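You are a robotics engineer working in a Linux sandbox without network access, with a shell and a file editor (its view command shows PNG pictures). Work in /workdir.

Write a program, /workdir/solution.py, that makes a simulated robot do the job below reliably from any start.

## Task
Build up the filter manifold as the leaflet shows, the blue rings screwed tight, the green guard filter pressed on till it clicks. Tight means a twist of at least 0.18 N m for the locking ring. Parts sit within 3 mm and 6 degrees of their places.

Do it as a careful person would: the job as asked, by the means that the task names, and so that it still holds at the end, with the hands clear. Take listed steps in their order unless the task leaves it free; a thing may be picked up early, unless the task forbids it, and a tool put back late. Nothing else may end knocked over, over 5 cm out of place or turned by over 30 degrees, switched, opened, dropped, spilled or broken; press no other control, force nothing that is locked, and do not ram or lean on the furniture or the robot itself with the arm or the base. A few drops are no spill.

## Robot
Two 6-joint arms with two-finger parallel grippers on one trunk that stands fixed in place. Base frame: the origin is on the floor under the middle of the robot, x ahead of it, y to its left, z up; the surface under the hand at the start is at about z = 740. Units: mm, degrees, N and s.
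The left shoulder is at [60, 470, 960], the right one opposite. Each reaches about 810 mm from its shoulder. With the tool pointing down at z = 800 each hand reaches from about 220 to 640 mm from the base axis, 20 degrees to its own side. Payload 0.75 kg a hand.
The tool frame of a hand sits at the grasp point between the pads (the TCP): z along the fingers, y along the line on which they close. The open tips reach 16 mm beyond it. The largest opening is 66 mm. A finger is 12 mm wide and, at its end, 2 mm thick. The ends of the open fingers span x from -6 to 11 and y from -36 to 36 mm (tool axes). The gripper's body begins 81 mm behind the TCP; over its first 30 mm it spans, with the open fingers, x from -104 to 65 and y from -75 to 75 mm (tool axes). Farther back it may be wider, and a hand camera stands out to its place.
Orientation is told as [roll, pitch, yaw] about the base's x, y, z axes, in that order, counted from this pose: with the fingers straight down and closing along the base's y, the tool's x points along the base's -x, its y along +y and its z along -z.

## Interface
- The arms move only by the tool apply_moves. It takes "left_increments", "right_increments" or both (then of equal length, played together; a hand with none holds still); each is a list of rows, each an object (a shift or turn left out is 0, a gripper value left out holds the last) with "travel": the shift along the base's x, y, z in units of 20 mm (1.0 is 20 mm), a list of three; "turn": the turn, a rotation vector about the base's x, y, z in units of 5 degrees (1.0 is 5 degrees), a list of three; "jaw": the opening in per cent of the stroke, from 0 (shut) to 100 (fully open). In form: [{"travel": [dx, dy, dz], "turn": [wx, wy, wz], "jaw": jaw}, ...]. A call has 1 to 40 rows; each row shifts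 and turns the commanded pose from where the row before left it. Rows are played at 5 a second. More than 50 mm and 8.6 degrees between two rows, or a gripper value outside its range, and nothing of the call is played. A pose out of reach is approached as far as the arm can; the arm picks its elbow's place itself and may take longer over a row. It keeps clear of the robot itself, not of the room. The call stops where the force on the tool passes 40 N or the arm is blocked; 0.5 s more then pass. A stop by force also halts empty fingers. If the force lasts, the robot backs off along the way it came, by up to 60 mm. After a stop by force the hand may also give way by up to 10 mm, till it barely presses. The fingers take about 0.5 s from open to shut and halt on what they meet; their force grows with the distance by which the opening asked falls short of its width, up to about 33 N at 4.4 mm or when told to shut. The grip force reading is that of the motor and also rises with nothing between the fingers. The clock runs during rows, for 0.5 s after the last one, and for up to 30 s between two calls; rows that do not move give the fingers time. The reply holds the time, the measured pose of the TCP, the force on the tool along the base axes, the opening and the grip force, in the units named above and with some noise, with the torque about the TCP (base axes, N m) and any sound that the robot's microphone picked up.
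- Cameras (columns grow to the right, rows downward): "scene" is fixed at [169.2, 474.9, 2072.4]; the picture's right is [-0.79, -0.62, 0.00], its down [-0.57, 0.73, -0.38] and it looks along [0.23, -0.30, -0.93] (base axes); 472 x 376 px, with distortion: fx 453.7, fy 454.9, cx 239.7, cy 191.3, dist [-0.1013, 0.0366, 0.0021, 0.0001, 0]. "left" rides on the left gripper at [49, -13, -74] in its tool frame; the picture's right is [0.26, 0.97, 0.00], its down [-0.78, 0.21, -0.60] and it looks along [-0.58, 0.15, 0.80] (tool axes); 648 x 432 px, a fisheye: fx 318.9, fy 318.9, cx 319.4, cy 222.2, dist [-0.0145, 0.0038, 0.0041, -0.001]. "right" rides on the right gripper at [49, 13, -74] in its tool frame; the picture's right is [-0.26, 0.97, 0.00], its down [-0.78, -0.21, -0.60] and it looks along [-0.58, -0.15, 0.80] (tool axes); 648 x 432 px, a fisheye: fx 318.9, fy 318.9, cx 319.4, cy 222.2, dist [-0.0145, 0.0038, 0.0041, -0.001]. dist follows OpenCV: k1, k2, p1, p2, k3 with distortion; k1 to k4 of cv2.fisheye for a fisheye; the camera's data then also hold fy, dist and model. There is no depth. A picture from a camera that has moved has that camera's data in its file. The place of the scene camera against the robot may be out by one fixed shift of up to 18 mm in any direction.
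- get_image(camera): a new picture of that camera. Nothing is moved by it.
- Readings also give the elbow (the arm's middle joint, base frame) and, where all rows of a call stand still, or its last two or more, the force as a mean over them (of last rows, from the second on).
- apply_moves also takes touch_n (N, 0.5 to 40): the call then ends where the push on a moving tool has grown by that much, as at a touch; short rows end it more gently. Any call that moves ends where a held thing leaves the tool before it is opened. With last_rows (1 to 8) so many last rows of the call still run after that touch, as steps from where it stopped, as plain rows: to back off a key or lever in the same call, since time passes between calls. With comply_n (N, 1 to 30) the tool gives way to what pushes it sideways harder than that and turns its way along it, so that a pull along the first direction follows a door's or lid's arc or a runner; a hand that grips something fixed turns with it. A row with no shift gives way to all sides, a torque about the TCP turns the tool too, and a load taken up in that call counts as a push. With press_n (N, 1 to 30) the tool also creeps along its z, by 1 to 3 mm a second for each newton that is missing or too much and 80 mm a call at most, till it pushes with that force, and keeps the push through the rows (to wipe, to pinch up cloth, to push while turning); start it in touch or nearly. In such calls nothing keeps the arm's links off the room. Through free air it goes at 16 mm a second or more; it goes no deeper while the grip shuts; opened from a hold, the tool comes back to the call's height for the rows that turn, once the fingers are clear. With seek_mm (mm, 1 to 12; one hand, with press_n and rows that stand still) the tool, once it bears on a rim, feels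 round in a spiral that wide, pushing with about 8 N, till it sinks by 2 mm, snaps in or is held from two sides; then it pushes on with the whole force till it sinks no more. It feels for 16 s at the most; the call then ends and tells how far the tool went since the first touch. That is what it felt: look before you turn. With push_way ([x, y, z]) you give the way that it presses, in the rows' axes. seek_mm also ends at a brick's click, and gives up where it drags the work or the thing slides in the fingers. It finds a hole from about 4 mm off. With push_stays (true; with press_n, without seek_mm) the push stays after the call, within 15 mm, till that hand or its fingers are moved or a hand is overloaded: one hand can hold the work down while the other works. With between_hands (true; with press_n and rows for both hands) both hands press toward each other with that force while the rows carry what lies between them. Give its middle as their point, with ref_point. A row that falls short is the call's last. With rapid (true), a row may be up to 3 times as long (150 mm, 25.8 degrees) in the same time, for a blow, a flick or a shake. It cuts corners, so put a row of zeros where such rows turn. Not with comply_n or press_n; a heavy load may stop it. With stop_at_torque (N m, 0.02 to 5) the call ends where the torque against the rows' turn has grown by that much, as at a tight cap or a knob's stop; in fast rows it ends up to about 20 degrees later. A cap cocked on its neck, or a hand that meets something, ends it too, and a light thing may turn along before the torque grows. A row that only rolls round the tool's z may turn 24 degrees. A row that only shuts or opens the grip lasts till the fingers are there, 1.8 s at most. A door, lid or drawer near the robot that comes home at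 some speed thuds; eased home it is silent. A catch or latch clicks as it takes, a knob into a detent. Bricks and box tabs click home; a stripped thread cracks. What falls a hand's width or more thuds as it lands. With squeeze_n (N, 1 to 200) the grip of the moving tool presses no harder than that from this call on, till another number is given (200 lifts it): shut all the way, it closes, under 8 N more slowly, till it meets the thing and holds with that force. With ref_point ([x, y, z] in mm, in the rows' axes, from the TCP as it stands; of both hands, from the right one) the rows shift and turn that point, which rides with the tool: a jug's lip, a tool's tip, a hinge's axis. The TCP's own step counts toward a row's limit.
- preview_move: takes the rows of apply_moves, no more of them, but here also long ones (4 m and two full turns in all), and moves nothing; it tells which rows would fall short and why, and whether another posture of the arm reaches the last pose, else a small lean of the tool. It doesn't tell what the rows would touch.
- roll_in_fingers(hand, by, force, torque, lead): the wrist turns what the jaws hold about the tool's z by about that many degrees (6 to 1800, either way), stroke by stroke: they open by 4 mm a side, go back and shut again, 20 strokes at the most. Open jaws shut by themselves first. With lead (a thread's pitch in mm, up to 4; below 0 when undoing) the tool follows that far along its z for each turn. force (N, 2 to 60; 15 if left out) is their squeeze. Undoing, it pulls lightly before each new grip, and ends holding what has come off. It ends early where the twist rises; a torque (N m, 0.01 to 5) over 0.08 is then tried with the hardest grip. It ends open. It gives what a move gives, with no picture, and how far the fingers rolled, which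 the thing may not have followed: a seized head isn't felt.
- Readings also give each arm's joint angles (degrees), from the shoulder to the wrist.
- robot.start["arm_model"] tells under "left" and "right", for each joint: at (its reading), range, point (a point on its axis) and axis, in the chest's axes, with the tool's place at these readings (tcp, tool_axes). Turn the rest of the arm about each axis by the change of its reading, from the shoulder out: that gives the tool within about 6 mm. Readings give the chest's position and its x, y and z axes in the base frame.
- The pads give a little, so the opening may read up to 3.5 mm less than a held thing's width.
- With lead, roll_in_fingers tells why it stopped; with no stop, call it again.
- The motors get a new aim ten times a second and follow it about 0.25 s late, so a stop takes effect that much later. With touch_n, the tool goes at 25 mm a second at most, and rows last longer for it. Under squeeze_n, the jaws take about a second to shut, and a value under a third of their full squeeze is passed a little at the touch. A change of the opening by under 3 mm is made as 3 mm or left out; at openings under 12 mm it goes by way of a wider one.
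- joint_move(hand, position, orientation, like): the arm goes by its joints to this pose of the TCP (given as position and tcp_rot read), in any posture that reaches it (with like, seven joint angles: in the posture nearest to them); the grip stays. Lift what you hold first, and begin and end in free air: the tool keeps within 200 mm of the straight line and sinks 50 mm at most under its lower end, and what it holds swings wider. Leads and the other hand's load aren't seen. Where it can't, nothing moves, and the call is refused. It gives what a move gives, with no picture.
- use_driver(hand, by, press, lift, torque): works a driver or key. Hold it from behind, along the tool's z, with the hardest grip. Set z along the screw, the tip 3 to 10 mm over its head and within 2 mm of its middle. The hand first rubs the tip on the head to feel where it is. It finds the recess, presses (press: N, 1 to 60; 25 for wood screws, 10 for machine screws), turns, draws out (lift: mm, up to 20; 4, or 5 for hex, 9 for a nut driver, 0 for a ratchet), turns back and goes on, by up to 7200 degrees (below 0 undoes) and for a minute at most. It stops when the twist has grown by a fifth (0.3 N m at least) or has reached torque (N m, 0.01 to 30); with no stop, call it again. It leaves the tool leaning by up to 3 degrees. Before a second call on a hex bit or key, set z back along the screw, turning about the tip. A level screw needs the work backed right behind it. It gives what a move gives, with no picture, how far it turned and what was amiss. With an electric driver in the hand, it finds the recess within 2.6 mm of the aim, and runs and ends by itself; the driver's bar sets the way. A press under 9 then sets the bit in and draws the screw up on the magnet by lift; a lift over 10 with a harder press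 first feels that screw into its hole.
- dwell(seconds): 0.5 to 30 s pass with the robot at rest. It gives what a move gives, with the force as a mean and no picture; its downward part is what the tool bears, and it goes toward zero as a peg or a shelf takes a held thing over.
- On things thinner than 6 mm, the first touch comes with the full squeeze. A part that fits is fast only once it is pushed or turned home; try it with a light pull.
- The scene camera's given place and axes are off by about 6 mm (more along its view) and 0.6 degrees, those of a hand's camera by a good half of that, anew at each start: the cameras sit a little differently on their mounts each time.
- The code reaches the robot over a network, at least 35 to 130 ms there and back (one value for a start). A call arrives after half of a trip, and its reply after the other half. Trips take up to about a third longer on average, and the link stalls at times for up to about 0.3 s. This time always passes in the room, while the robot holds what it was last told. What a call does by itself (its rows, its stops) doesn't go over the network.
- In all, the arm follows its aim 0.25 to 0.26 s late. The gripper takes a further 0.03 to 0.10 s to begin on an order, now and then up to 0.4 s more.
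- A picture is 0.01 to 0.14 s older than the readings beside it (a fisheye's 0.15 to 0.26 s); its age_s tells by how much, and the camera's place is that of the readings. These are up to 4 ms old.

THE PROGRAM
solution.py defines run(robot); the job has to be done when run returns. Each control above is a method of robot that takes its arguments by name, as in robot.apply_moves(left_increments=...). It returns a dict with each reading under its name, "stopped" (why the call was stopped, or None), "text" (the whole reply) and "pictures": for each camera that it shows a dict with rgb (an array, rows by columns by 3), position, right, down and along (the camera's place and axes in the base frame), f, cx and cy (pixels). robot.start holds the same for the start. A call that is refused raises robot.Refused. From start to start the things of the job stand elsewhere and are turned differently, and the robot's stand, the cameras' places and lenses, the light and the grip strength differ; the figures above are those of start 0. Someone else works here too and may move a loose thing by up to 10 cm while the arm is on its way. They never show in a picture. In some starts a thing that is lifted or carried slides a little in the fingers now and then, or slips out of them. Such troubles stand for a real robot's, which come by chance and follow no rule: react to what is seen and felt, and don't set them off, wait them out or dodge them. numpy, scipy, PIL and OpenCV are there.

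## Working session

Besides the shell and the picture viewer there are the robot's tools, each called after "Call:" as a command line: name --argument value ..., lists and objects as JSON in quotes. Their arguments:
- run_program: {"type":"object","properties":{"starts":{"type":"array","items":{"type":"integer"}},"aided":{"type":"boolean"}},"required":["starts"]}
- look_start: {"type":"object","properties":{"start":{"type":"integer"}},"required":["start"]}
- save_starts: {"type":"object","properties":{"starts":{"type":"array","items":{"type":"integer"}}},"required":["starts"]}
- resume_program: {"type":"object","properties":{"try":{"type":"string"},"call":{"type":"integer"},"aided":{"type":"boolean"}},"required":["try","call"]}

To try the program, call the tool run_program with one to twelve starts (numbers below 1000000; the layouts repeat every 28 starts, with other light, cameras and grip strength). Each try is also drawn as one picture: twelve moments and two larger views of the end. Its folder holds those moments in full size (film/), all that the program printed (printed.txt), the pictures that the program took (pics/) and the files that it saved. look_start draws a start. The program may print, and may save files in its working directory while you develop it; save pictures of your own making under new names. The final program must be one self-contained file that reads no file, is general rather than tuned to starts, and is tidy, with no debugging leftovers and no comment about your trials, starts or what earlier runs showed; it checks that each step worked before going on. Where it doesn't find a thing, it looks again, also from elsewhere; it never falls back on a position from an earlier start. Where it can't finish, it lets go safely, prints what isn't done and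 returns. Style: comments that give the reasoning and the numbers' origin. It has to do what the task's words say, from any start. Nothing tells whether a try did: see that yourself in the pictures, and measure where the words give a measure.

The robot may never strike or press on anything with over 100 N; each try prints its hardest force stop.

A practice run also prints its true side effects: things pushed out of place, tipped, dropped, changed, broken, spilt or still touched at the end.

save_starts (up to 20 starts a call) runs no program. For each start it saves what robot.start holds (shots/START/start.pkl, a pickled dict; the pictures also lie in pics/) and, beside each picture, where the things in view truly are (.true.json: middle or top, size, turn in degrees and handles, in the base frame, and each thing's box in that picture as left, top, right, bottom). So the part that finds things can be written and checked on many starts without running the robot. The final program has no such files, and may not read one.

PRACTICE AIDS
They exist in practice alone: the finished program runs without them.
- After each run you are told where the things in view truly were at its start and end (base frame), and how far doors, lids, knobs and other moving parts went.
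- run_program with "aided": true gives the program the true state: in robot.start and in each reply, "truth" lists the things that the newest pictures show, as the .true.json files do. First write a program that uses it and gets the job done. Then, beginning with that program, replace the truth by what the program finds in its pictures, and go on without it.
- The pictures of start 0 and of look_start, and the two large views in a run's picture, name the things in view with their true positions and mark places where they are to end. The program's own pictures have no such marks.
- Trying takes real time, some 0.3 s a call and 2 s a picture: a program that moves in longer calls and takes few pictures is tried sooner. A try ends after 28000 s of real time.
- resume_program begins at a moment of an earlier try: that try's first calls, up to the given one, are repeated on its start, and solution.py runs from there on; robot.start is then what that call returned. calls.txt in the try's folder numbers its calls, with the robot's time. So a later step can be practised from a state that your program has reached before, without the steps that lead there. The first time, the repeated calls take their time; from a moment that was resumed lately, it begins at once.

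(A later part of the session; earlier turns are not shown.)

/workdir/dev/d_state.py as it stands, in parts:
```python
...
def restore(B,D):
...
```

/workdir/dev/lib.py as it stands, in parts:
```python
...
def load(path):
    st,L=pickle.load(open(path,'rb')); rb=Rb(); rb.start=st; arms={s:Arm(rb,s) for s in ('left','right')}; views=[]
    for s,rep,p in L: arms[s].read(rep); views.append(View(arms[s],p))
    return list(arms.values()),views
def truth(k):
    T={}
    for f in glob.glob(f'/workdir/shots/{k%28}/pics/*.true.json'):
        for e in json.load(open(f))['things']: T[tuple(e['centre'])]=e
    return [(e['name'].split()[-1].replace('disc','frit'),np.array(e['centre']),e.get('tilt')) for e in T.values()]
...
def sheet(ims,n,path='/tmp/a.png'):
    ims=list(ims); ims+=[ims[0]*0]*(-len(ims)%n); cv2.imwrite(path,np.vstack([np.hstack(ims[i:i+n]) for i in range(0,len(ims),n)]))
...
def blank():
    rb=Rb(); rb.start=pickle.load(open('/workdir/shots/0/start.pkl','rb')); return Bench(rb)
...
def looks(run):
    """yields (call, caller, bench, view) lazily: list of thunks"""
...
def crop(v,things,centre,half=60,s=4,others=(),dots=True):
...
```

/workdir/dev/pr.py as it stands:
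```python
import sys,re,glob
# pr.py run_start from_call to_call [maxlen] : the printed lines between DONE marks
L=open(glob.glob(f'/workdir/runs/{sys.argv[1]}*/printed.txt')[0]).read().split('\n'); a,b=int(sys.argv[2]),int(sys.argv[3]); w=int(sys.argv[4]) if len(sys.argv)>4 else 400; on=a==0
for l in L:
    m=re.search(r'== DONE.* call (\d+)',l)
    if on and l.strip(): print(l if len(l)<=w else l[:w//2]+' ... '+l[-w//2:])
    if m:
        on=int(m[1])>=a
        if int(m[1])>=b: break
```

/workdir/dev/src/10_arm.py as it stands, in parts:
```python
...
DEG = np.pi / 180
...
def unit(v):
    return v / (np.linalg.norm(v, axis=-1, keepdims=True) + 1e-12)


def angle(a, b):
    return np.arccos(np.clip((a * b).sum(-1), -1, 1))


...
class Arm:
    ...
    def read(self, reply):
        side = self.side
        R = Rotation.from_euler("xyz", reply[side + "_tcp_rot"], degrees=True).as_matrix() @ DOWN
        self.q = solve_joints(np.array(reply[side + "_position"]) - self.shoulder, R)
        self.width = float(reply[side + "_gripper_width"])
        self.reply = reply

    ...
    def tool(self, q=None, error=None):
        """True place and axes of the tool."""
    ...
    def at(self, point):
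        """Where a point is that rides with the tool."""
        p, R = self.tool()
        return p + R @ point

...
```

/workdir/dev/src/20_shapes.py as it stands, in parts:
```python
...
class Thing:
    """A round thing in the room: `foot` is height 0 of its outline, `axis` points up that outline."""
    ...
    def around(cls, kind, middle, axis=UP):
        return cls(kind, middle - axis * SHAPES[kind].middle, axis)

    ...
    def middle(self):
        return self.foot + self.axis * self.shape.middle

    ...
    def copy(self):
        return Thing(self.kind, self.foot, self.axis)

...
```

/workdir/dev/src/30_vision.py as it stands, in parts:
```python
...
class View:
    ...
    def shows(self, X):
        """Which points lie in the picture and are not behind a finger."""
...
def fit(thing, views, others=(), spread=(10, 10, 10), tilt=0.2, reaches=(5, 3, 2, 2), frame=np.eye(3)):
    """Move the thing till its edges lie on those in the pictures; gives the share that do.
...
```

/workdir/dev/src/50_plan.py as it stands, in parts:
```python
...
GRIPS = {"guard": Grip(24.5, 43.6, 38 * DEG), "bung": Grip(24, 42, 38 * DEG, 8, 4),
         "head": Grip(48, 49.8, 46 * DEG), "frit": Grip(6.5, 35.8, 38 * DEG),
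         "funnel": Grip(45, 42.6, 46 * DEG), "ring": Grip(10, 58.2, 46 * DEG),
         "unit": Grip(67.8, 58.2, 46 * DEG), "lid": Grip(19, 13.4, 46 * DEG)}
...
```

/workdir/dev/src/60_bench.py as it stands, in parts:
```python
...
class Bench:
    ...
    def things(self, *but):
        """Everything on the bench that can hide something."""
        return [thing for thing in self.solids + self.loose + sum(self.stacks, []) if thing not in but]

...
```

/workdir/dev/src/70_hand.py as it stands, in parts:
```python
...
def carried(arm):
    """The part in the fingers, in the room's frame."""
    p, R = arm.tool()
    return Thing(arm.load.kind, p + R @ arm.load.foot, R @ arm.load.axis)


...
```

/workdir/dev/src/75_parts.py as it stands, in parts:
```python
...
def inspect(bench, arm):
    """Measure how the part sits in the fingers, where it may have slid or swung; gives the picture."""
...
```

View /tmp/a.png

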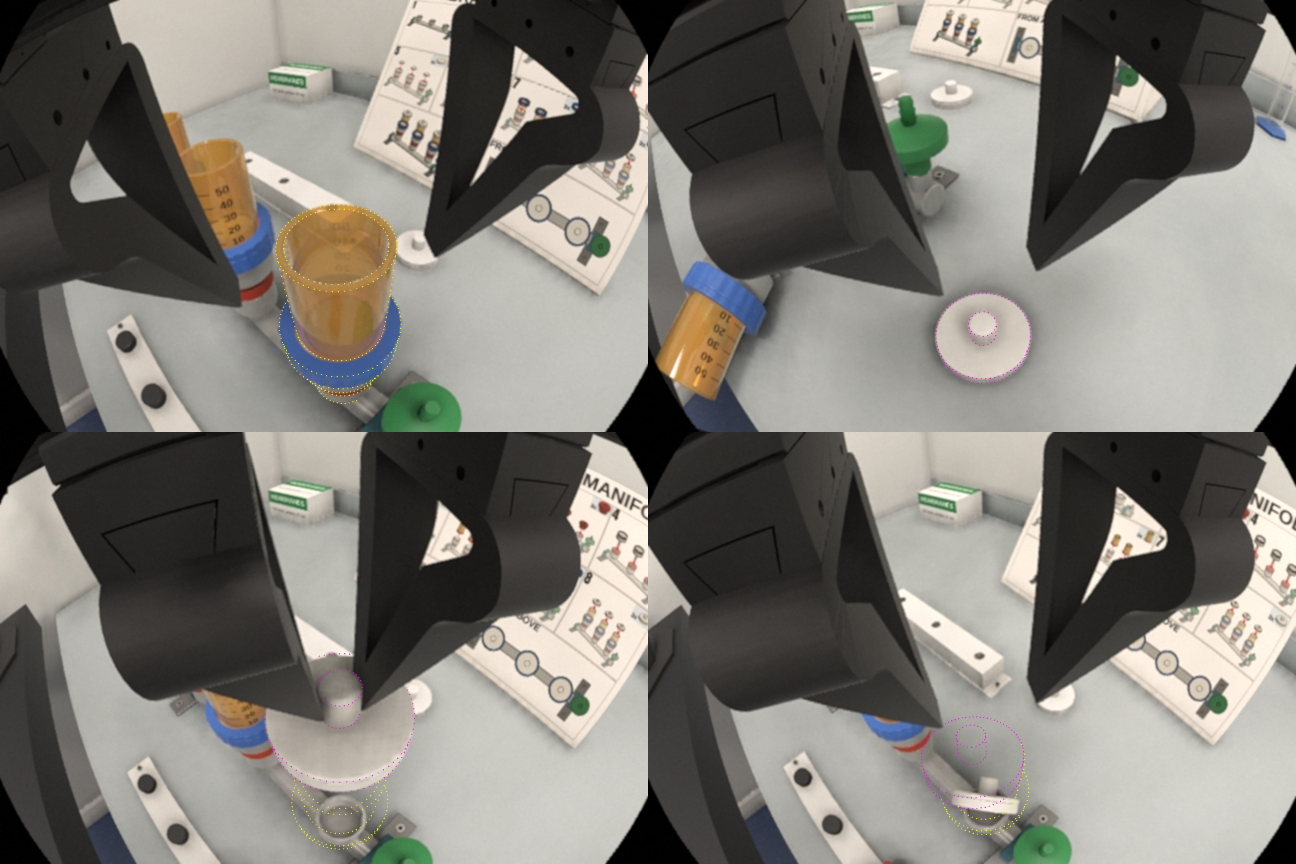

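```bash
cd /workdir/dev; grep -B9 -A6 "head did not stay" ../runs/043_start57/printed.txt | cut -c1-300; echo; grep -B9 -A6 "head did not stay" ../runs/043_start78/printed.txt | cut -c1-300; echo;  grep -B3 -A1 -m3 "out of the right" ../runs/043_start72/printed.txt | cut -c1-300; ls ../runs/043_start{57,78}/*head_down*
```

```text
 sight bung [ 0.5 -0.1  0.1] deg 0.0 0.55 58
PLACED head [ 0.5 -0.6  0.3] deg 0.2 0.75 232 1
== DONE fetch head call 254 t 417.9 cpu 73
PLAN head left [449.2 366.  773.5] slant 142 cost 17.2 level 2 [330.  360.  764.9] [0.5 0.9 0. ]
hover [-0.8  0.2 -0.1] deg 1.1 0.55
(3.9 0.4 10.2|0)(-2.7 -2.6 2.8|-1)(1.5 -1.4 3.0|0)(-0.8 -1.1 1.7|-4)(-0.8 -0.6 0.6|-3)shut [-1.  -0.3  1. ] 48.90
inspect [-1.  -0.1  0.5] deg 0.4 0.50 w 48.90
inspect [-0.7  0.2  1. ] deg 0.6 0.57 w 48.90
(-1.6 0.9 17.3|-1)(-0.9 0.5 11.7|-2)(-0.0 0.5 5.7|-4)(-0.5 0.8 3.1|9)(-0.2 0.8 2.9|10)left [7.2 2.5 0.6] 0.42
trying again: the head did not stay where it was put
HUNT [head]
hunted []
== DONE hunt call 350 t 625.5 cpu 121
PLAN head left [333.1 359.5 765.3] slant 45 cost 5.4 [436.1 202.3 741.5]
hover [-0.9 -0.4 -0.1] deg 0.8 0.76
(2.2 5.8 10.6|-1)(0.7 -1.2 4.9|-0)(-0.1 -0.8 1.2|0)shut [ 0.9 -1.1  1.6] 48.90

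 sight bung [-1.2 -1.1 -0. ] deg 0.0 0.32 9
PLACED head [-0.8  1.1 -0.5] deg 1.0 0.79 199 1
== DONE fetch head call 266 t 450.1 cpu 106
PLAN head right [ 492.3 -178.9  760.3] slant 60 cost 14.3 level 2 [270.  -80.  759.6] [0.  0.9 0.5]
hover [ 0.3 -0.3 -0.6] deg 0.9 0.50
(-4.7 -3.3 11.9|1)(0.7 -0.5 5.3|-0)(-0.2 -0.4 0.6|-0)shut [-0.4 -1.   0.6] 49.00
inspect [0.6 0.6 0.8] deg 1.9 0.65 w 49.00
inspect [ 1.3 -0.2  0. ] deg 3.2 0.49 w 49.00
(-1.0 -0.9 19.0|-2)(-1.1 -0.9 12.4|-1)(-0.3 -0.4 6.5|-0)(1.0 0.3 4.4|3)(2.4 0.7 3.7|5)left [0.9 2.4 0.6] 0.41
trying again: the head did not stay where it was put
HUNT [head]
hunted []
== DONE hunt call 336 t 585.2 cpu 139
PLAN head left [271.2 -75.1 759.3] slant 30 cost 4.8 [386.5 194.4 740.2]
hover [-0.8  0.3  0.8] deg 0.5 0.74
(-3.8 2.1 9.2|-1)(-1.8 -0.7 2.2|-0)(0.4 -0.8 3.2|-1)(-0.2 -0.4 1.3|-0)shut [ 0.4 -0.3  1.4] 48.70

inspect [0.  0.5 1. ] deg 0.5 0.65 w 12.40
inspect [4.3 1.2 2. ] deg 17.5 0.64 w 12.40
 sight unit [-1.   0.5  0.6] deg 0.9 0.71 155
trying again: out of the right arm's reach
PLAN lid right [ 6.2  1.  19.4] slant -7 cost 5.3 level 0 [443.5 -53.2 740.8]
inspect [0.5 0.9 0.9] deg 17.5 0.61 w 12.40
 sight unit [ 1.7 -0.6 -0.1] deg 0.4 0.71 64
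trying again: out of the right arm's reach
PLAN lid right [ 4.3  1.  18.3] slant 7 cost 1.8 level 0 [443.5 -53.2 740.8]
inspect [4.1 0.9 1.7] deg 18.0 0.65 w 12.40
 sight unit [-1.1 -0.1  0. ] deg 0.8 0.70 148
trying again: out of the right arm's reach
PLAN lid right [ 5.9  0.8 19.1] slant -7 cost 10.4 level 1 [ 310.  -220.   752.5] [0. 0. 1.]
../runs/043_start57/v0276_head_down.jpg
../runs/043_start78/v0080_head_down.jpg
../runs/043_start78/v0287_head_down.jpg
```

```bash
cd /workdir/dev; python3 - <<'E'
exec(open('lib.py').read())
ims=[]
for run,c in (('043_start57',276),('043_start78',287)):
    for n,caller,D,get in looks(run):
        if n==c:
            B,arm,v=get(); print(caller,n)
    im=cv2.imread(f'/workdir/runs/{run}/v{c:04d}_head_down.jpg'); ims.append(im[330:864,400:934])
fs=sorted(glob.glob('/workdir/runs/043_start72/v13*lid_over.jpg'))[:3]; print(fs)
for f in fs: ims.append(cv2.imread(f)[330:864,400:934])
sheet(ims,3)
E
```

```text
put_down 276
put_down 287
['/workdir/runs/043_start72/v1347_lid_over.jpg', '/workdir/runs/043_start72/v1349_lid_over.jpg', '/workdir/runs/043_start72/v1351_lid_over.jpg']
```

View /tmp/a.png

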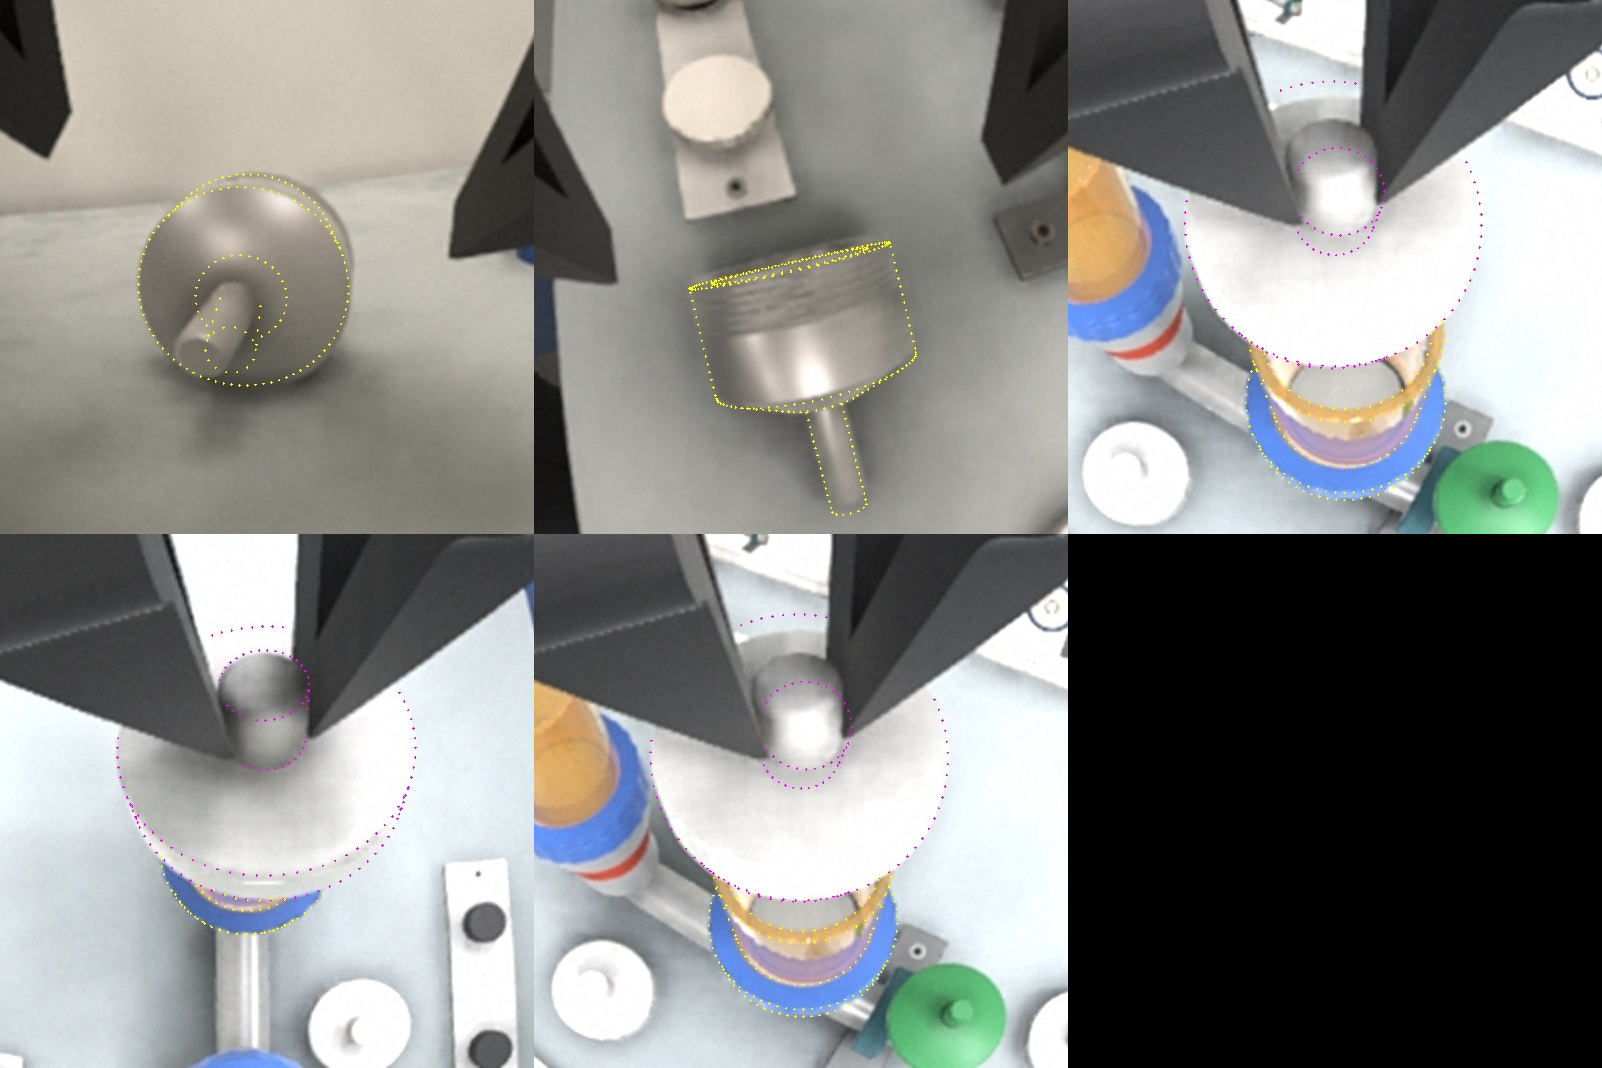

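```bash
cd /workdir/dev; cat src/45_find.py | sed -n 1,137p; grep -h "^inspect\|inspect \[" ../runs/04[23]*/printed.txt | grep -o "inspect \[.*" | awk '{for(i=1;i<=NF;i++) if($i=="deg"){ if($(i+1)>5) print $0}}' | sort -k1 | head -40
```

```text
# ----------------------------------------------------------------------------- finding things

CELL, BLUR = 45.0, 1.3  # the search goes by squares of so many mm, at first on edges blurred by so many px
SURE = 0.55  # true things show 0.6 to 0.9 of their edges, chance likenesses 0.5 at most

# The work place as measured in pictures, in mm from the bench under the middle cup: x runs
# away from the robot, y along the manifold away from the nipple.
CUPS, NIPPLE = (-100, 0, 100), -160
BENCH_X, BENCH_Y = (-190, 500), (-600, 600)
FRIT_STAND, POST, RACK_FLOOR = -125, 14.0, 5.7
LEAFLET = 422.0, 307.0


def fixtures(origin, frame):
    """The manifold's body, frit stand and rack, which are screwed down as one set, and the walls."""
    solids = [[(13 * np.cos(a), y, 28 + 13 * np.sin(a)) for a in (np.arange(8) + 0.5) * 45 * DEG
               for y in (-170, 150)],
              box((FRIT_STAND - 18, FRIT_STAND + 18), (-104, 104), (0, 4)),
              box((112, 148), (15, 225), (0, 36)), box((107, 153), (1, 239), (0, RACK_FLOOR))]
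    for y in (-140, 140):
        solids += [box((-50, 50), (y - 12, y + 12), (0, 5)), box((-20, 20), (y - 5, y + 5), (0, 48))]
    for y in (-70, 0, 70):
        solids += [box((FRIT_STAND - 6, FRIT_STAND + 6), (y - 6, y + 6), (0, POST - 0.5))]
    walls = [box((-900, 600), (BENCH_Y[1], 700), (0, 900)), box((380, 600), (-900, 700), (0, 90)),
             box((BENCH_X[1], 600), (-900, 700), (0, 900))]  # the low one stands for the stores there
    return [[Block(origin + np.array(corners) @ frame.T) for corners in part] for part in (solids, walls)]


def best_of(found, keep):
    """The (score, thing) pairs that score highest, leaving out near copies."""
    best = []
    for score, thing in sorted(found, key=lambda entry: -entry[0]):
        if len(best) < keep and not any(np.linalg.norm(thing.middle - other.middle) < 9
                                        and thing.axis @ other.axis > 0.9 for _, other in best):
            best.append((score, thing))
    return best


def candidates(kind, poses, places, views, keep, known=()):
    """The best matches of the kind in these poses (axis, height) round the places.

    Blurred edges forgive the coarse steps of the first pass; the second one is sharp."""
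    grid, rough, sharp = level_grid(CELL / 2 - 2.5, 5), [], []
    models = [Thing.around(kind, UP * (TABLE + height), axis) for axis, height in poses]
    probes = np.array([bulk[np.arange(10) * len(bulk) // 10] for bulk in (model.bulk for model in models)])
    for place, seen_by in zip(places, views_of(places, views, 4)):
        if seen_by:
            things = [Thing(kind, model.foot + place * (1, 1, 0), model.axis) for model in models]
            scores = slide(things, seen_by, grid, BLUR, 32)
            for other in known:
                if other.gap(things[0].middle) < things[0].size + CELL / 2:
                    scores *= other.gap(probes[:, None] + grid[:, None] + place * (1, 1, 0)).min(-1) > -5
            for i in np.argsort(-scores.max(1))[:4]:
                things[i].move(grid[scores[i].argmax()])
                rough.append((scores[i].max(), things[i]))
    rough, grid = [thing for _, thing in best_of(rough, 12 * keep)], level_grid(4.5, 1.5)
    for thing, seen_by in zip(rough, views_of([thing.middle for thing in rough], views, 4)):
        turns = np.radians([-10, -5, 0, 5, 10] if abs(thing.axis[2]) < 0.99 else [0])
        things = [Thing.around(kind, thing.middle, axis) for axis in about(2, turns) @ thing.axis]
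        if seen_by:
            scores = slide(things, seen_by, grid)
            i, j = np.unravel_index(scores.argmax(), scores.shape)
            things[i].move(grid[j])
            sharp.append((scores[i, j], things[i]))
    return [thing for _, thing in best_of(sharp, keep)]


def busy_cells(cells, views):
    """Those squares of the bench that show edges which no known thing accounts for."""
    grid = level_grid(CELL / 2 + 10, 3)

    def share(view, cell):
        grain = cv2.remap(view.grain(BLUR), view.project(cell + grid)[None], None, cv2.INTER_NEAREST,
                          borderValue=(100, 100, 100))[0] / 100 - 1
        return (np.hypot(grain[:, 0], grain[:, 1]) > 0.6).sum() / (grain[:, 2].sum() + 50)

    return [cell for cell, seen_by in zip(cells, views_of(cells, views, 4))
            if seen_by and np.median([share(view, cell) for view in seen_by]) > 0.02]


def blob_places(kind, views):
    places = [place for view in views for _, place, size, _ in view.blobs(kind) if 0.4 < size < 2.0]
    return [np.mean(members, 0) for members in group(places, places, 18)]


def clash(a, b):
    """Whether two things would take up the same room."""
    if isinstance(b, Thing) and (b.gap(a.middle) < 0 or a.gap(b.bulk).min() < -3.5):
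        return True
    return b.gap(np.vstack([a.bulk, a.middle])).min() < -3.5


def refit(thing, views, others, **options):
    return fit(thing, views_of([thing.middle], views, 6)[0], others, **options)


def find_manifold(views, cells):
    """The cups and the nipple, from any two cups that stand the right way apart."""
    cups = [cup for cup in candidates("cup", [(UP, SHAPES["cup"].middle)], cells, views, 6)
            if refit(cup, views, (), spread=(10, 10, 2), tilt=0.001) > 0.45]
    best, found = 1.0, None
    for (a, b), (ya, yb) in itertools.product(itertools.permutations(cups, 2),
                                              itertools.combinations(CUPS, 2)):
        way = (b.foot - a.foot) * (1, 1, 0) / (yb - ya)
        if abs(np.linalg.norm(way) - 1) < 0.04:
            origin = np.r_[a.foot[:2], TABLE] - way * ya
            seats = [Thing("cup", origin + way * y) for y in CUPS] + [Thing("nipple", origin + way * NIPPLE)]
            score = sum(slide([seat], views_of([seat.middle], views, 6)[0], level_grid(2, 1)).max()
                        for seat in seats)
            if score > best:
                best, found = score, seats
    return found


def find_leaflet(views, pairs):
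    """The leaning card behind the work: the plane of its print, then its edges, then its prop."""
    spots = np.vstack([X[np.abs(offset) < 1] for _, _, X, _, offset, _ in crossings(pairs)])
    spots = spots[(spots[:, 2] > TABLE + 15) & (spots[:, 2] < TABLE + 300) & (np.abs(spots[:, 1]) < 550)]
    normals = np.array([about(2, yaw) @ about(1, -tilt) @ UP for yaw in np.arange(-40, 41, 2) * DEG
                        for tilt in np.arange(50, 81, 2) * DEG])
    counts = np.array([np.bincount(np.clip(-(spots @ normal) / 6 + 200, 0, 500).astype(int), minlength=501)
                       for normal in normals])
    best, layer = np.unravel_index(counts.argmax(), counts.shape)
    normal, depth = normals[best], (199.5 - layer) * 6
    for _ in range(3):
        on = spots[np.abs(spots @ normal - depth) < 4]
        fitted = np.linalg.svd(on - on.mean(0), full_matrices=False)[2][2]
        normal = fitted * np.sign(fitted @ normal)
        depth = on.mean(0) @ normal
    down, along, _ = frame_of(normal).T
    foot = on.mean(0) + down * (TABLE - on[:, 2].mean()) / down[2]
    face = foot + box((-LEAFLET[1], 0), (-LEAFLET[0] / 2, LEAFLET[0] / 2), (-2, 0)) @ frame_of(normal).T
    cards = [Block(face + shift * along) for shift in range(-120, 121, 16)]
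    shifts = np.arange(-8, 8, 2.0)[:, None] * along
    best, shift = divmod(slide(cards, views, shifts, count=60).argmax(), len(shifts))
    face = cards[best].corners + shifts[shift]
    return Block(np.vstack([face, face * (1, 1, 0) + UP * TABLE]))
inspect [ 0.1  0.6 -0.5] deg 5.2 0.72 w 34.30
inspect [ 0.7  0.5 -5.1] deg 6.6 0.72 w 34.60
inspect [-0.1  1.2 -0.5] deg 6.1 0.67 w 42.20
inspect [-0.5 -0.4 -0.4] deg 5.5 0.76 w 34.60
inspect [-0.8  0.1  0.7] deg 10.9 0.77 w 34.30
inspect [-1.  -0.1  4.6] deg 11.9 0.62 w 34.30
inspect [-1.1  0.   3.9] deg 18.3 0.67 w 34.40
inspect [-1.2 -0.4 -0.1] deg 9.4 0.63 w 57.40
inspect [-1.3  0.7  0.9] deg 14.3 0.70 w 34.40
inspect [-1.7  0.6 -0.7] deg 10.8 0.85 w 57.40
inspect [-9.  -0.2  5.3] deg 7.4 0.47 w 57.40
inspect [0.5 0.9 0.9] deg 17.5 0.61 w 12.40
inspect [1.  0.5 2.9] deg 14.8 0.75 w 34.40
inspect [4.1 0.9 1.7] deg 18.0 0.65 w 12.40
inspect [4.3 1.2 2. ] deg 17.5 0.64 w 12.40
```

```bash
cd /workdir/dev; cat > /tmp/insp.py <<'E'
exec(open('/workdir/dev/lib.py').read())
ims=[]; rows=[]
for d in sorted(glob.glob('/workdir/runs/04[23]_*')):
    run=os.path.basename(d)
    for n,caller,D,get in looks(run):
        if caller!='inspect': continue
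        B,arm,v=get()
        if arm.load is None: continue
        was=carried(arm); B.look=lambda a:v
        p=was.copy(); R=arm.tool()[1]; s0=fit(p,[v],(),spread=(3,.5,3),tilt=(.02,.15,.02),frame=R)
        inspect(B,arm); now=carried(arm); a=angle(now.axis,was.axis)/DEG
        s1=fit(now.copy(),[v],(),spread=(3,.5,3),tilt=(.02,.15,.02),frame=R,reaches=(2,))
        d1=np.linalg.norm(now.at(GRIPS[now.kind].height)-p.at(GRIPS[now.kind].height)); a1=angle(now.axis,p.axis)/DEG
        rows.append((was.kind,s0,s1))
        if a>5 or a1>3 or d1>2:
            print(len(ims),run,n,was.kind,'prior %.2f best %.2f deg %.1f from-prior-fit %.1f deg %.1f mm'%(s0,s1,a,a1,d1))
            im=crop(v,[now],now.middle,80,1.6); cv2.putText(im,str(len(ims)),(3,18),0,.6,(0,255,0),2); ims.append(im)
for k in GRIPS:
    S=np.array([r[2] for r in rows if r[0]==k]); print(k,len(S),np.percentile(S,[0,10,50,90]))
sheet(ims,6)
E
time python3 /tmp/insp.py
```

```text
0 042_start30 345 frit prior 0.65 best 0.75 deg 14.8 from-prior-fit 3.5 deg 0.4 mm
1 042_start30 370 frit prior 0.70 best 0.76 deg 4.0 from-prior-fit 5.3 deg 2.0 mm
2 042_start30 695 ring prior 0.36 best 0.71 deg 4.1 from-prior-fit 5.7 deg 7.0 mm
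3 042_start30 886 unit prior 0.26 best 0.62 deg 0.4 from-prior-fit 0.8 deg 6.1 mm
4 042_start30 963 ring prior 0.36 best 0.85 deg 10.8 from-prior-fit 10.3 deg 1.1 mm
5 042_start30 1223 lid prior 0.21 best 0.65 deg 0.4 from-prior-fit 1.1 deg 4.8 mm
6 042_start30 1271 lid prior 0.32 best 0.66 deg 2.4 from-prior-fit 5.3 deg 4.4 mm
7 042_start33 330 frit prior 0.60 best 0.65 deg 0.7 from-prior-fit 1.0 deg 2.2 mm
8 042_start36 353 frit prior 0.66 best 0.71 deg 3.6 from-prior-fit 5.5 deg 1.5 mm
9 042_start36 403 frit prior 0.59 best 0.72 deg 6.6 from-prior-fit 4.8 deg 2.2 mm
10 042_start36 665 unit prior 0.33 best 0.65 deg 1.1 from-prior-fit 0.6 deg 7.5 mm
11 042_start39 93 guard prior 0.67 best 0.70 deg 6.1 from-prior-fit 0.0 deg 0.0 mm
12 042_start39 349 frit prior 0.60 best 0.72 deg 2.8 from-prior-fit 11.8 deg 2.7 mm
13 042_start39 370 frit prior 0.67 best 0.76 deg 3.9 from-prior-fit 3.8 deg 1.3 mm
14 042_start39 396 frit prior 0.57 best 0.78 deg 3.4 from-prior-fit 14.2 deg 3.8 mm
15 042_start40 325 frit prior 0.62 best 0.64 deg 11.9 from-prior-fit 0.0 deg 0.0 mm
16 042_start40 327 frit prior 0.65 best 0.77 deg 10.9 from-prior-fit 11.8 deg 2.8 mm
17 042_start40 349 frit prior 0.69 best 0.79 deg 3.7 from-prior-fit 4.4 deg 1.8 mm
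18 042_start40 377 frit prior 0.57 best 0.79 deg 1.9 from-prior-fit 3.1 deg 0.9 mm
19 042_start40 1393 unit prior 0.30 best 0.45 deg 6.1 from-prior-fit 6.1 deg 1.6 mm
20 042_start40 1396 unit prior 0.50 best 0.64 deg 1.5 from-prior-fit 1.6 deg 9.6 mm
21 042_start40 1443 lid prior 0.52 best 0.70 deg 2.9 from-prior-fit 5.5 deg 2.0 mm
22 042_start40 1472 lid prior 0.61 best 0.71 deg 2.0 from-prior-fit 3.8 deg 0.4 mm
23 042_start47 185 bung prior 0.55 best 0.65 deg 0.6 from-prior-fit 8.6 deg 1.1 mm
24 042_start47 394 frit prior 0.68 best 0.73 deg 2.1 from-prior-fit 4.4 deg 1.7 mm
25 042_start47 975 lid prior 0.41 best 0.74 deg 1.5 from-prior-fit 7.3 deg 2.5 mm
26 043_start57 383 frit prior 0.62 best 0.75 deg 2.0 from-prior-fit 4.9 deg 1.8 mm
27 043_start57 434 frit prior 0.54 best 0.74 deg 2.5 from-prior-fit 4.0 deg 1.1 mm
28 043_start59 383 frit prior 0.67 best 0.76 deg 5.5 from-prior-fit 5.6 deg 2.7 mm
29 043_start62 301 frit prior 0.63 best 0.72 deg 5.2 from-prior-fit 15.8 deg 4.7 mm
30 043_start62 322 frit prior 0.60 best 0.68 deg 2.5 from-prior-fit 4.1 deg 1.9 mm
31 043_start62 459 funnel prior 0.39 best 0.85 deg 1.2 from-prior-fit 0.6 deg 3.3 mm
32 043_start62 541 funnel prior 0.37 best 0.84 deg 0.8 from-prior-fit 0.5 deg 3.4 mm
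33 043_start69 339 frit prior 0.71 best 0.77 deg 3.3 from-prior-fit 4.2 deg 1.3 mm
34 043_start69 363 frit prior 0.70 best 0.76 deg 2.5 from-prior-fit 4.9 deg 2.0 mm
35 043_start69 743 unit prior 0.35 best 0.55 deg 0.9 from-prior-fit 0.4 deg 3.7 mm
36 043_start69 945 lid prior 0.44 best 0.69 deg 1.0 from-prior-fit 6.6 deg 2.4 mm
37 043_start72 559 frit prior 0.66 best 0.72 deg 2.6 from-prior-fit 4.9 deg 2.1 mm
38 043_start72 1126 unit prior 0.48 best 0.59 deg 0.2 from-prior-fit 0.2 deg 2.7 mm
39 043_start72 1347 lid prior 0.58 best 0.63 deg 17.5 from-prior-fit 18.7 deg 4.5 mm
40 043_start72 1349 lid prior 0.56 best 0.62 deg 17.5 from-prior-fit 18.1 deg 4.7 mm
41 043_start72 1351 lid prior 0.60 best 0.65 deg 18.0 from-prior-fit 19.0 deg 4.4 mm
42 043_start72 1395 lid prior 0.50 best 0.63 deg 3.8 from-prior-fit 4.3 deg 1.4 mm
43 043_start78 371 frit prior 0.60 best 0.70 deg 18.3 from-prior-fit 17.4 deg 3.4 mm
44 043_start78 373 frit prior 0.58 best 0.73 deg 14.3 from-prior-fit 8.5 deg 2.0 mm
45 043_start78 876 unit prior 0.35 best 0.65 deg 0.2 from-prior-fit 0.4 deg 3.0 mm
46 043_start78 1078 unit prior 0.47 best 0.65 deg 9.4 from-prior-fit 8.3 deg 0.5 mm
guard 26 [0.65 0.67 0.71 0.75]
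bung 76 [0.54 0.57 0.61 0.66]
head 100 [0.49 0.57 0.72 0.77]
frit 70 [0.61 0.67 0.73 0.77]
funnel 96 [0.62 0.67 0.76 0.84]
ring 94 [0.62 0.68 0.72 0.81]
unit 136 [0.45 0.53 0.64 0.73]
lid 75 [0.61 0.64 0.69 0.78]
real	1m21.659s
user	1m29.496s
sys	0m2.814s
```

View /tmp/a.png

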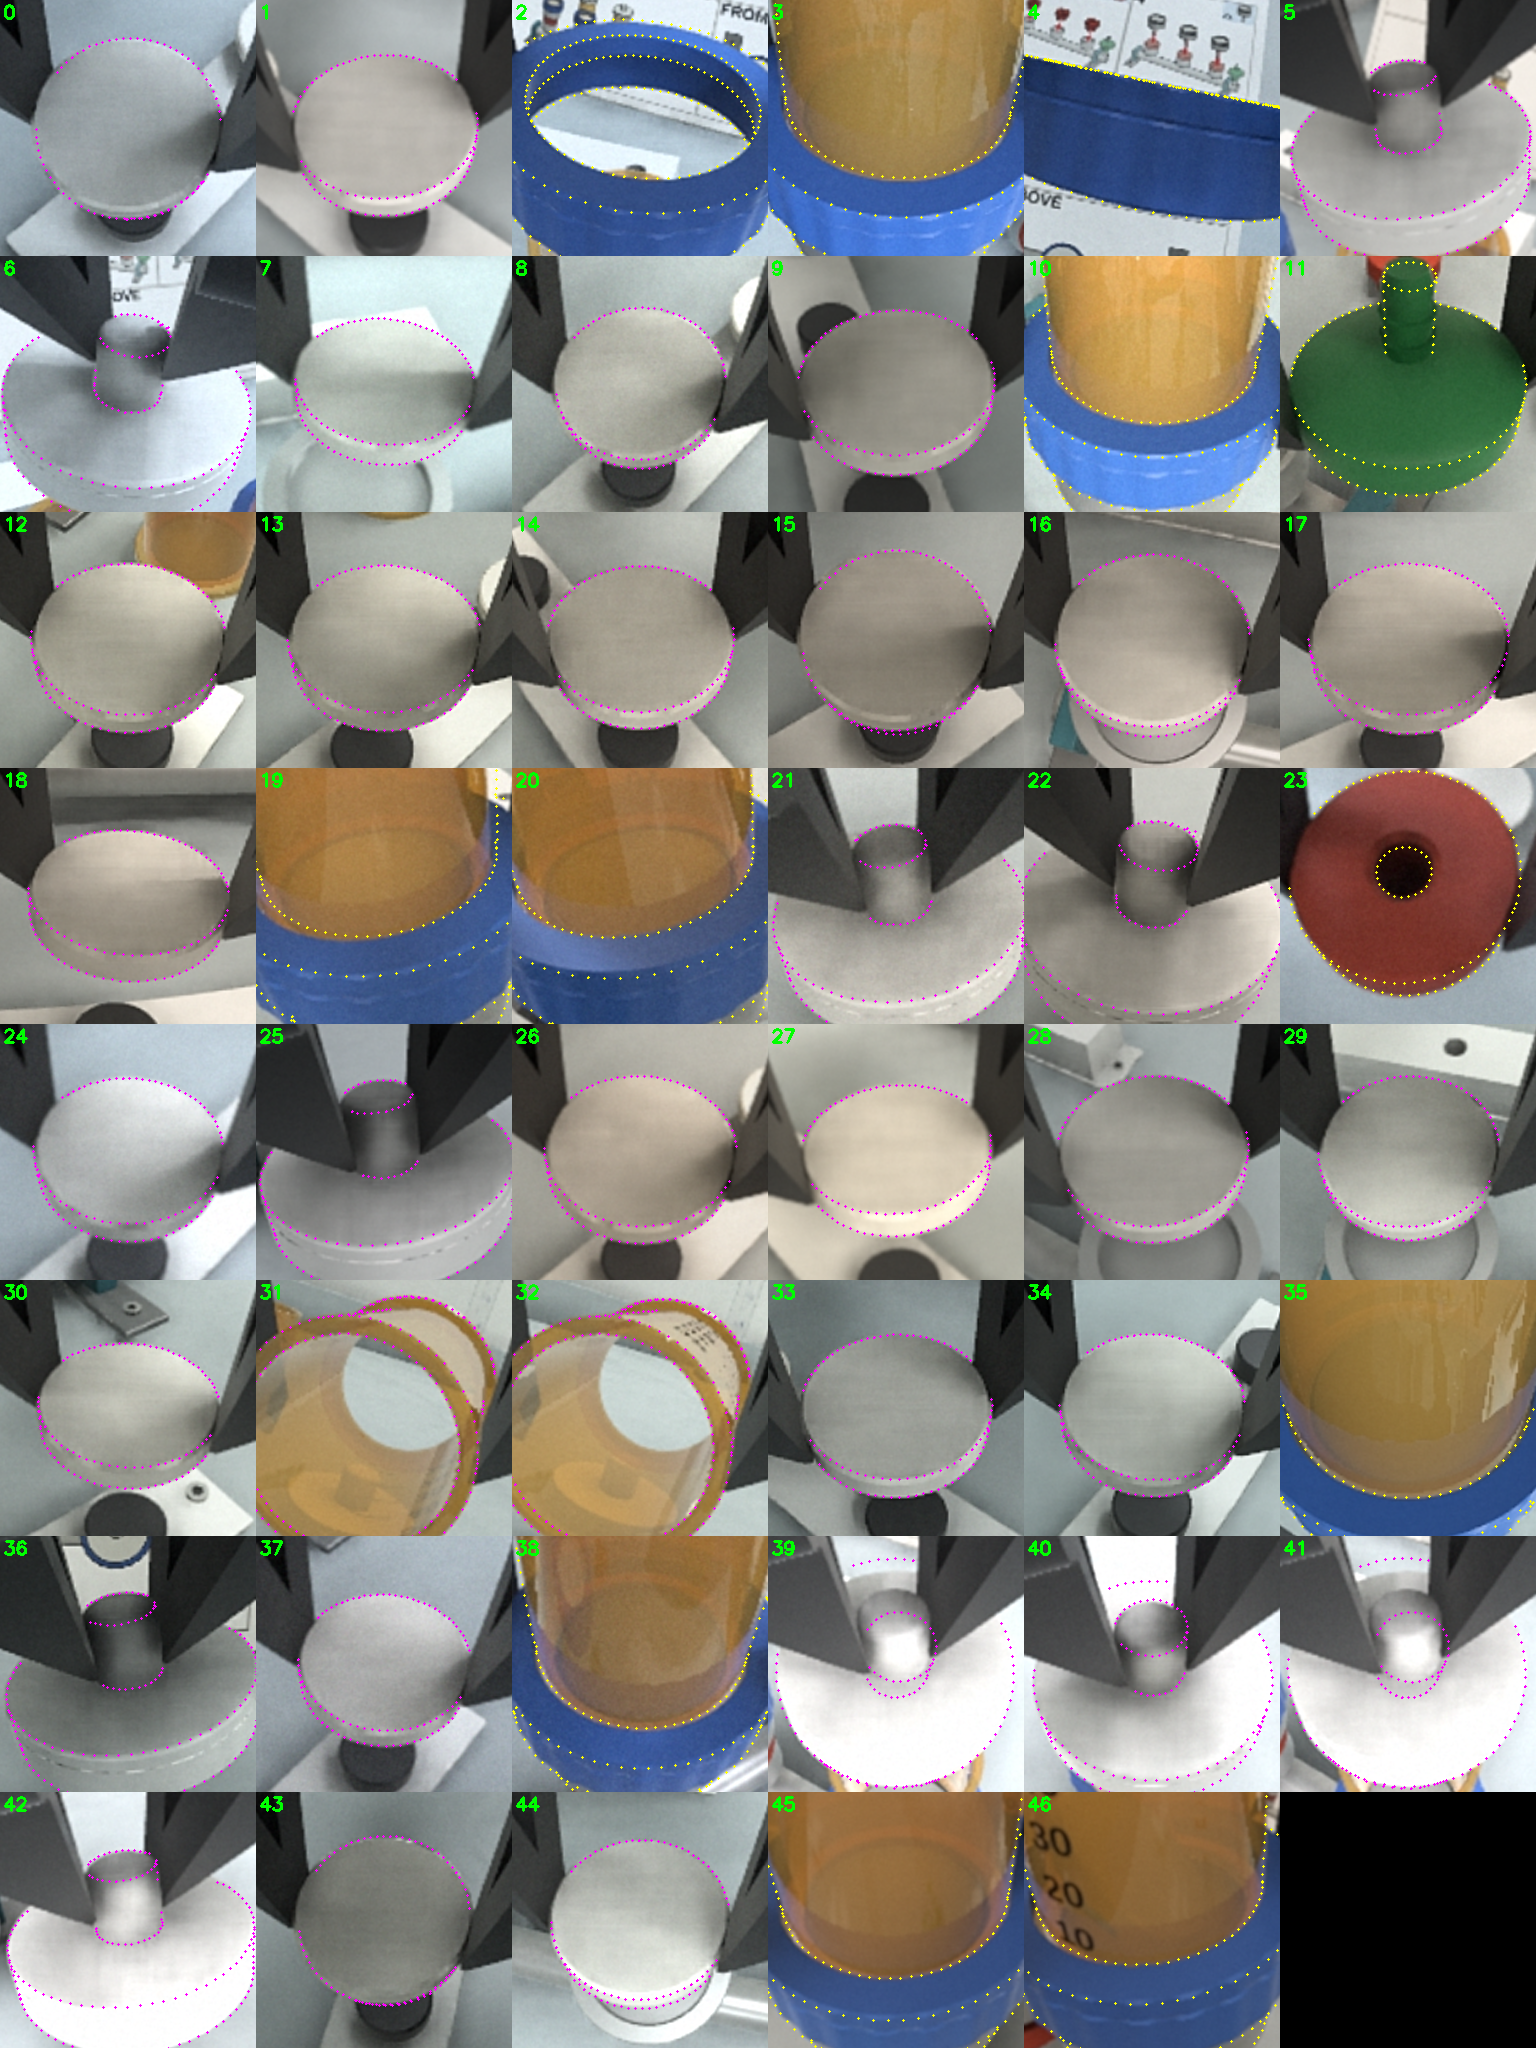

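```bash
cd /workdir/dev; cat > /tmp/hh.py <<'E'
exec(open('/workdir/dev/lib.py').read())
def views_between(run,a,b):
    B=None; V=[]
    for n,caller,D,get in looks(run):
        if a<n<=b and caller=='view_from':
            B1,arm,v=get()
            if B is None: B=B1
            v.arm=B.arms[arm.side=='right']; V.append(v)
    return B,V
if __name__=='__main__':
  ims=[]
  for run,a,b,ck in (('043_start57',276,350,350),('043_start78',287,336,336),('043_start72',51,200,None)):
    if ck is None: ck=b=sorted(int(os.path.basename(f)[3:-4]) for f in glob.glob(f'/workdir/runs/{run}/ck_*'))[1]
    B,V=views_between(run,a,b); B2=restore(blank(),pickle.load(open(f'/workdir/runs/{run}/ck_{ck}.pkl','rb'))[1])
    new=[t for t in B2.loose if not any(np.linalg.norm(t.middle-o.middle)<3 for o in B.loose)]
    print(run,len(V),[(t.kind,t.middle,t.axis,round(t.score,2)) for t in new])
    for t in new:
        for i,v in enumerate(V):
            if v.shows(t.middle[None])[0] and np.linalg.norm(v.eye-t.middle)<330:
                c=t.copy(); s=fit(c,[v],B.things(),spread=(2,2,1),tilt=.02); print(i,'%.2f/%d'%(s,c.seen),end='; ')
                if len([1 for r,_ in ims if r==run])<6: ims.append((run,crop(v,[c],t.middle,55,2.2,B.things())))
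        print(); print('first3',fit(t.copy(),V[:3],B.things(),spread=(2,2,1),tilt=.02))
  sheet([i for _,i in ims],6)
E
time python3 /tmp/hh.py
```

```text
043_start57 36 [('head', array([333.11, 359.51, 765.3 ]), array([0.52, 0.85, 0.  ]), np.float64(0.56))]
0 0.31/123; 1 0.54/114; 2 0.71/174; 3 0.53/243; 4 0.40/185; 5 0.57/183; 6 0.58/111; 12 0.58/111; 28 0.49/98; 31 0.64/148; 32 0.56/160; 33 0.41/174; 34 0.47/174; 35 0.72/228; 
first3 0.528398081784365
043_start78 24 [('head', array([271.22, -75.06, 759.29]), array([-0.02,  0.87,  0.48]), np.float64(0.56))]
0 0.42/161; 1 0.56/103; 2 0.66/103; 3 0.46/172; 4 0.67/226; 5 0.58/234; 12 0.61/151; 
first3 0.5367250603706382
043_start72 51 [('head', array([250.41, 552.41, 768.92]), array([-0.4 , -0.01,  0.92]), np.float64(0.58))]

first3 0.0
real	0m6.393s
user	0m5.931s
sys	0m0.686s
```

View /tmp/a.png

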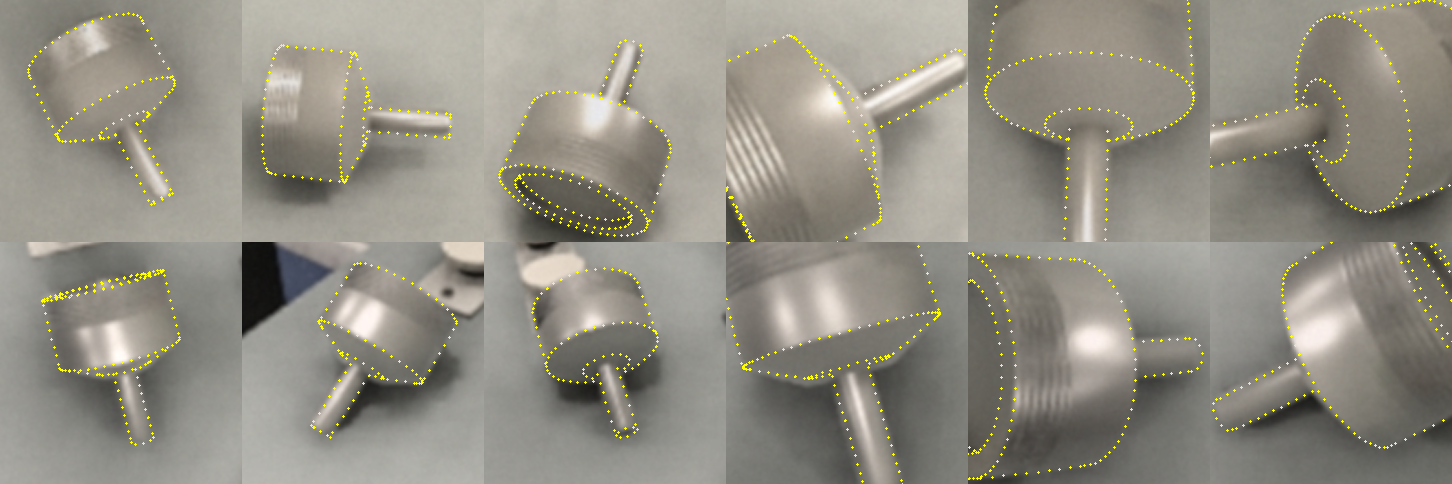

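```bash
cd /workdir/dev; python3 pr.py 043_start72 0 420 200 | grep -v "^(\|inspect\|sight\|PLACED\|^hover\|WAY" | head -40; python3 - <<'E'
exec(open('/workdir/dev/lib.py').read())
print([t for t in truth(72) if t[0]=='head'])
E
```

```text
== DONE survey  call 51 t 101.9 cpu 59
 odd head [395.2 132.5 765.4] [  0.3 -10.   -0. ] 0.68
HUNT [head]
hunted []
== DONE hunt call 157 t 331.7 cpu 115
PLAN funnel left [497.7  95.9 770.7] slant 7 cost 9.4 level 1 [310. 200. 771.] [0. 0. 1.]
== DONE make_way call 177 t 390.9 cpu 118
PLAN guard right [ 449.  -331.9  764.5] slant 7 cost 0.6 [ 444.6 -113.5  739.9]
== DONE fetch guard call 209 t 439.1 cpu 126
PLAN bung left [442.4 463.3 753.8] slant 7 cost 0.8 [442.5 146.4 740.2]
== DONE fetch bung call 245 t 487.8 cpu 129
PLAN bung left [354.1 254.  754. ] slant 7 cost 1.0 [443.2  46.3 740.3]
== DONE fetch bung call 284 t 534.7 cpu 131
PLAN bung left [335.8 513.2 753.9] slant 22 cost 3.1 [443.9 -53.7 740. ]
== DONE fetch bung call 331 t 597.4 cpu 133
PLAN head left [571.7 250.  778.8] slant 7 cost 0.8 [442.5 146.7 739.8]
== DONE fetch head call 369 t 640.1 cpu 136
PLAN head left [250.4 552.4 768.9] slant -15 cost 7.1 [442.9  46.6 740.5]
trying again: the head is not where it was
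HUNT [head]
hunted []
== DONE hunt call 425 t 762.2 cpu 163
[('head', array([569., 247., 779.]), 0), ('head', array([632.,  89., 765.]), 90), ('head', array([391., 131., 765.]), 90)]
```

```bash
cd /workdir/dev; cat > /tmp/h2.py <<'E'
exec(open('/workdir/dev/lib.py').read())
run='043_start72'
L=looks(run); print([(n,c) for n,c,_,_ in L[:12]]); print(collections.Counter(c for n,c,_,_ in L if 51<n<=157))
B2=restore(blank(),pickle.load(open(f'/workdir/runs/{run}/ck_425.pkl','rb'))[1])
t=[t for t in B2.loose if t.kind=='head' and t.middle[0]>600][0]; print(t.middle,t.axis,t.score)
f=Thing.around('head',np.array([250.41, 552.41, 768.92]),unit(np.array([-0.4 , -0.01,  0.92])))
ims=[];ims2=[]
for n,c,D,get in L:
    if n>425: break
    B,arm,v=get()
    for th,I in ((t,ims),(f,ims2)):
        if v.shows(th.middle[None])[0] and np.linalg.norm(v.eye-th.middle)<330:
            k=th.copy(); s=fit(k,[v],B.things(),spread=(2,2,1),tilt=.02)
            im=crop(v,[k],th.middle,55,2,B.things()); cv2.putText(im,'%d %.2f/%d'%(n,s,k.seen),(3,15),0,.5,(0,255,0),1); I.append(im)
print(len(ims),len(ims2)); sheet(ims[:14]+ims2[:7],7)
E
time python3 /tmp/h2.py
```

```text
[(44, 'view_from'), (46, 'view_from'), (49, 'view_from'), (51, 'view_from'), (53, 'view_from'), (55, 'view_from'), (57, 'view_from'), (59, 'view_from'), (61, 'view_from'), (63, 'view_from'), (65, 'view_from'), (67, 'view_from')]
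Counter({'view_from': 51})
[636.04  92.23 764.6 ] [ 1.    0.07 -0.01] 0.6028221703395371
17 5
real	0m5.443s
user	0m5.341s
sys	0m0.376s
```

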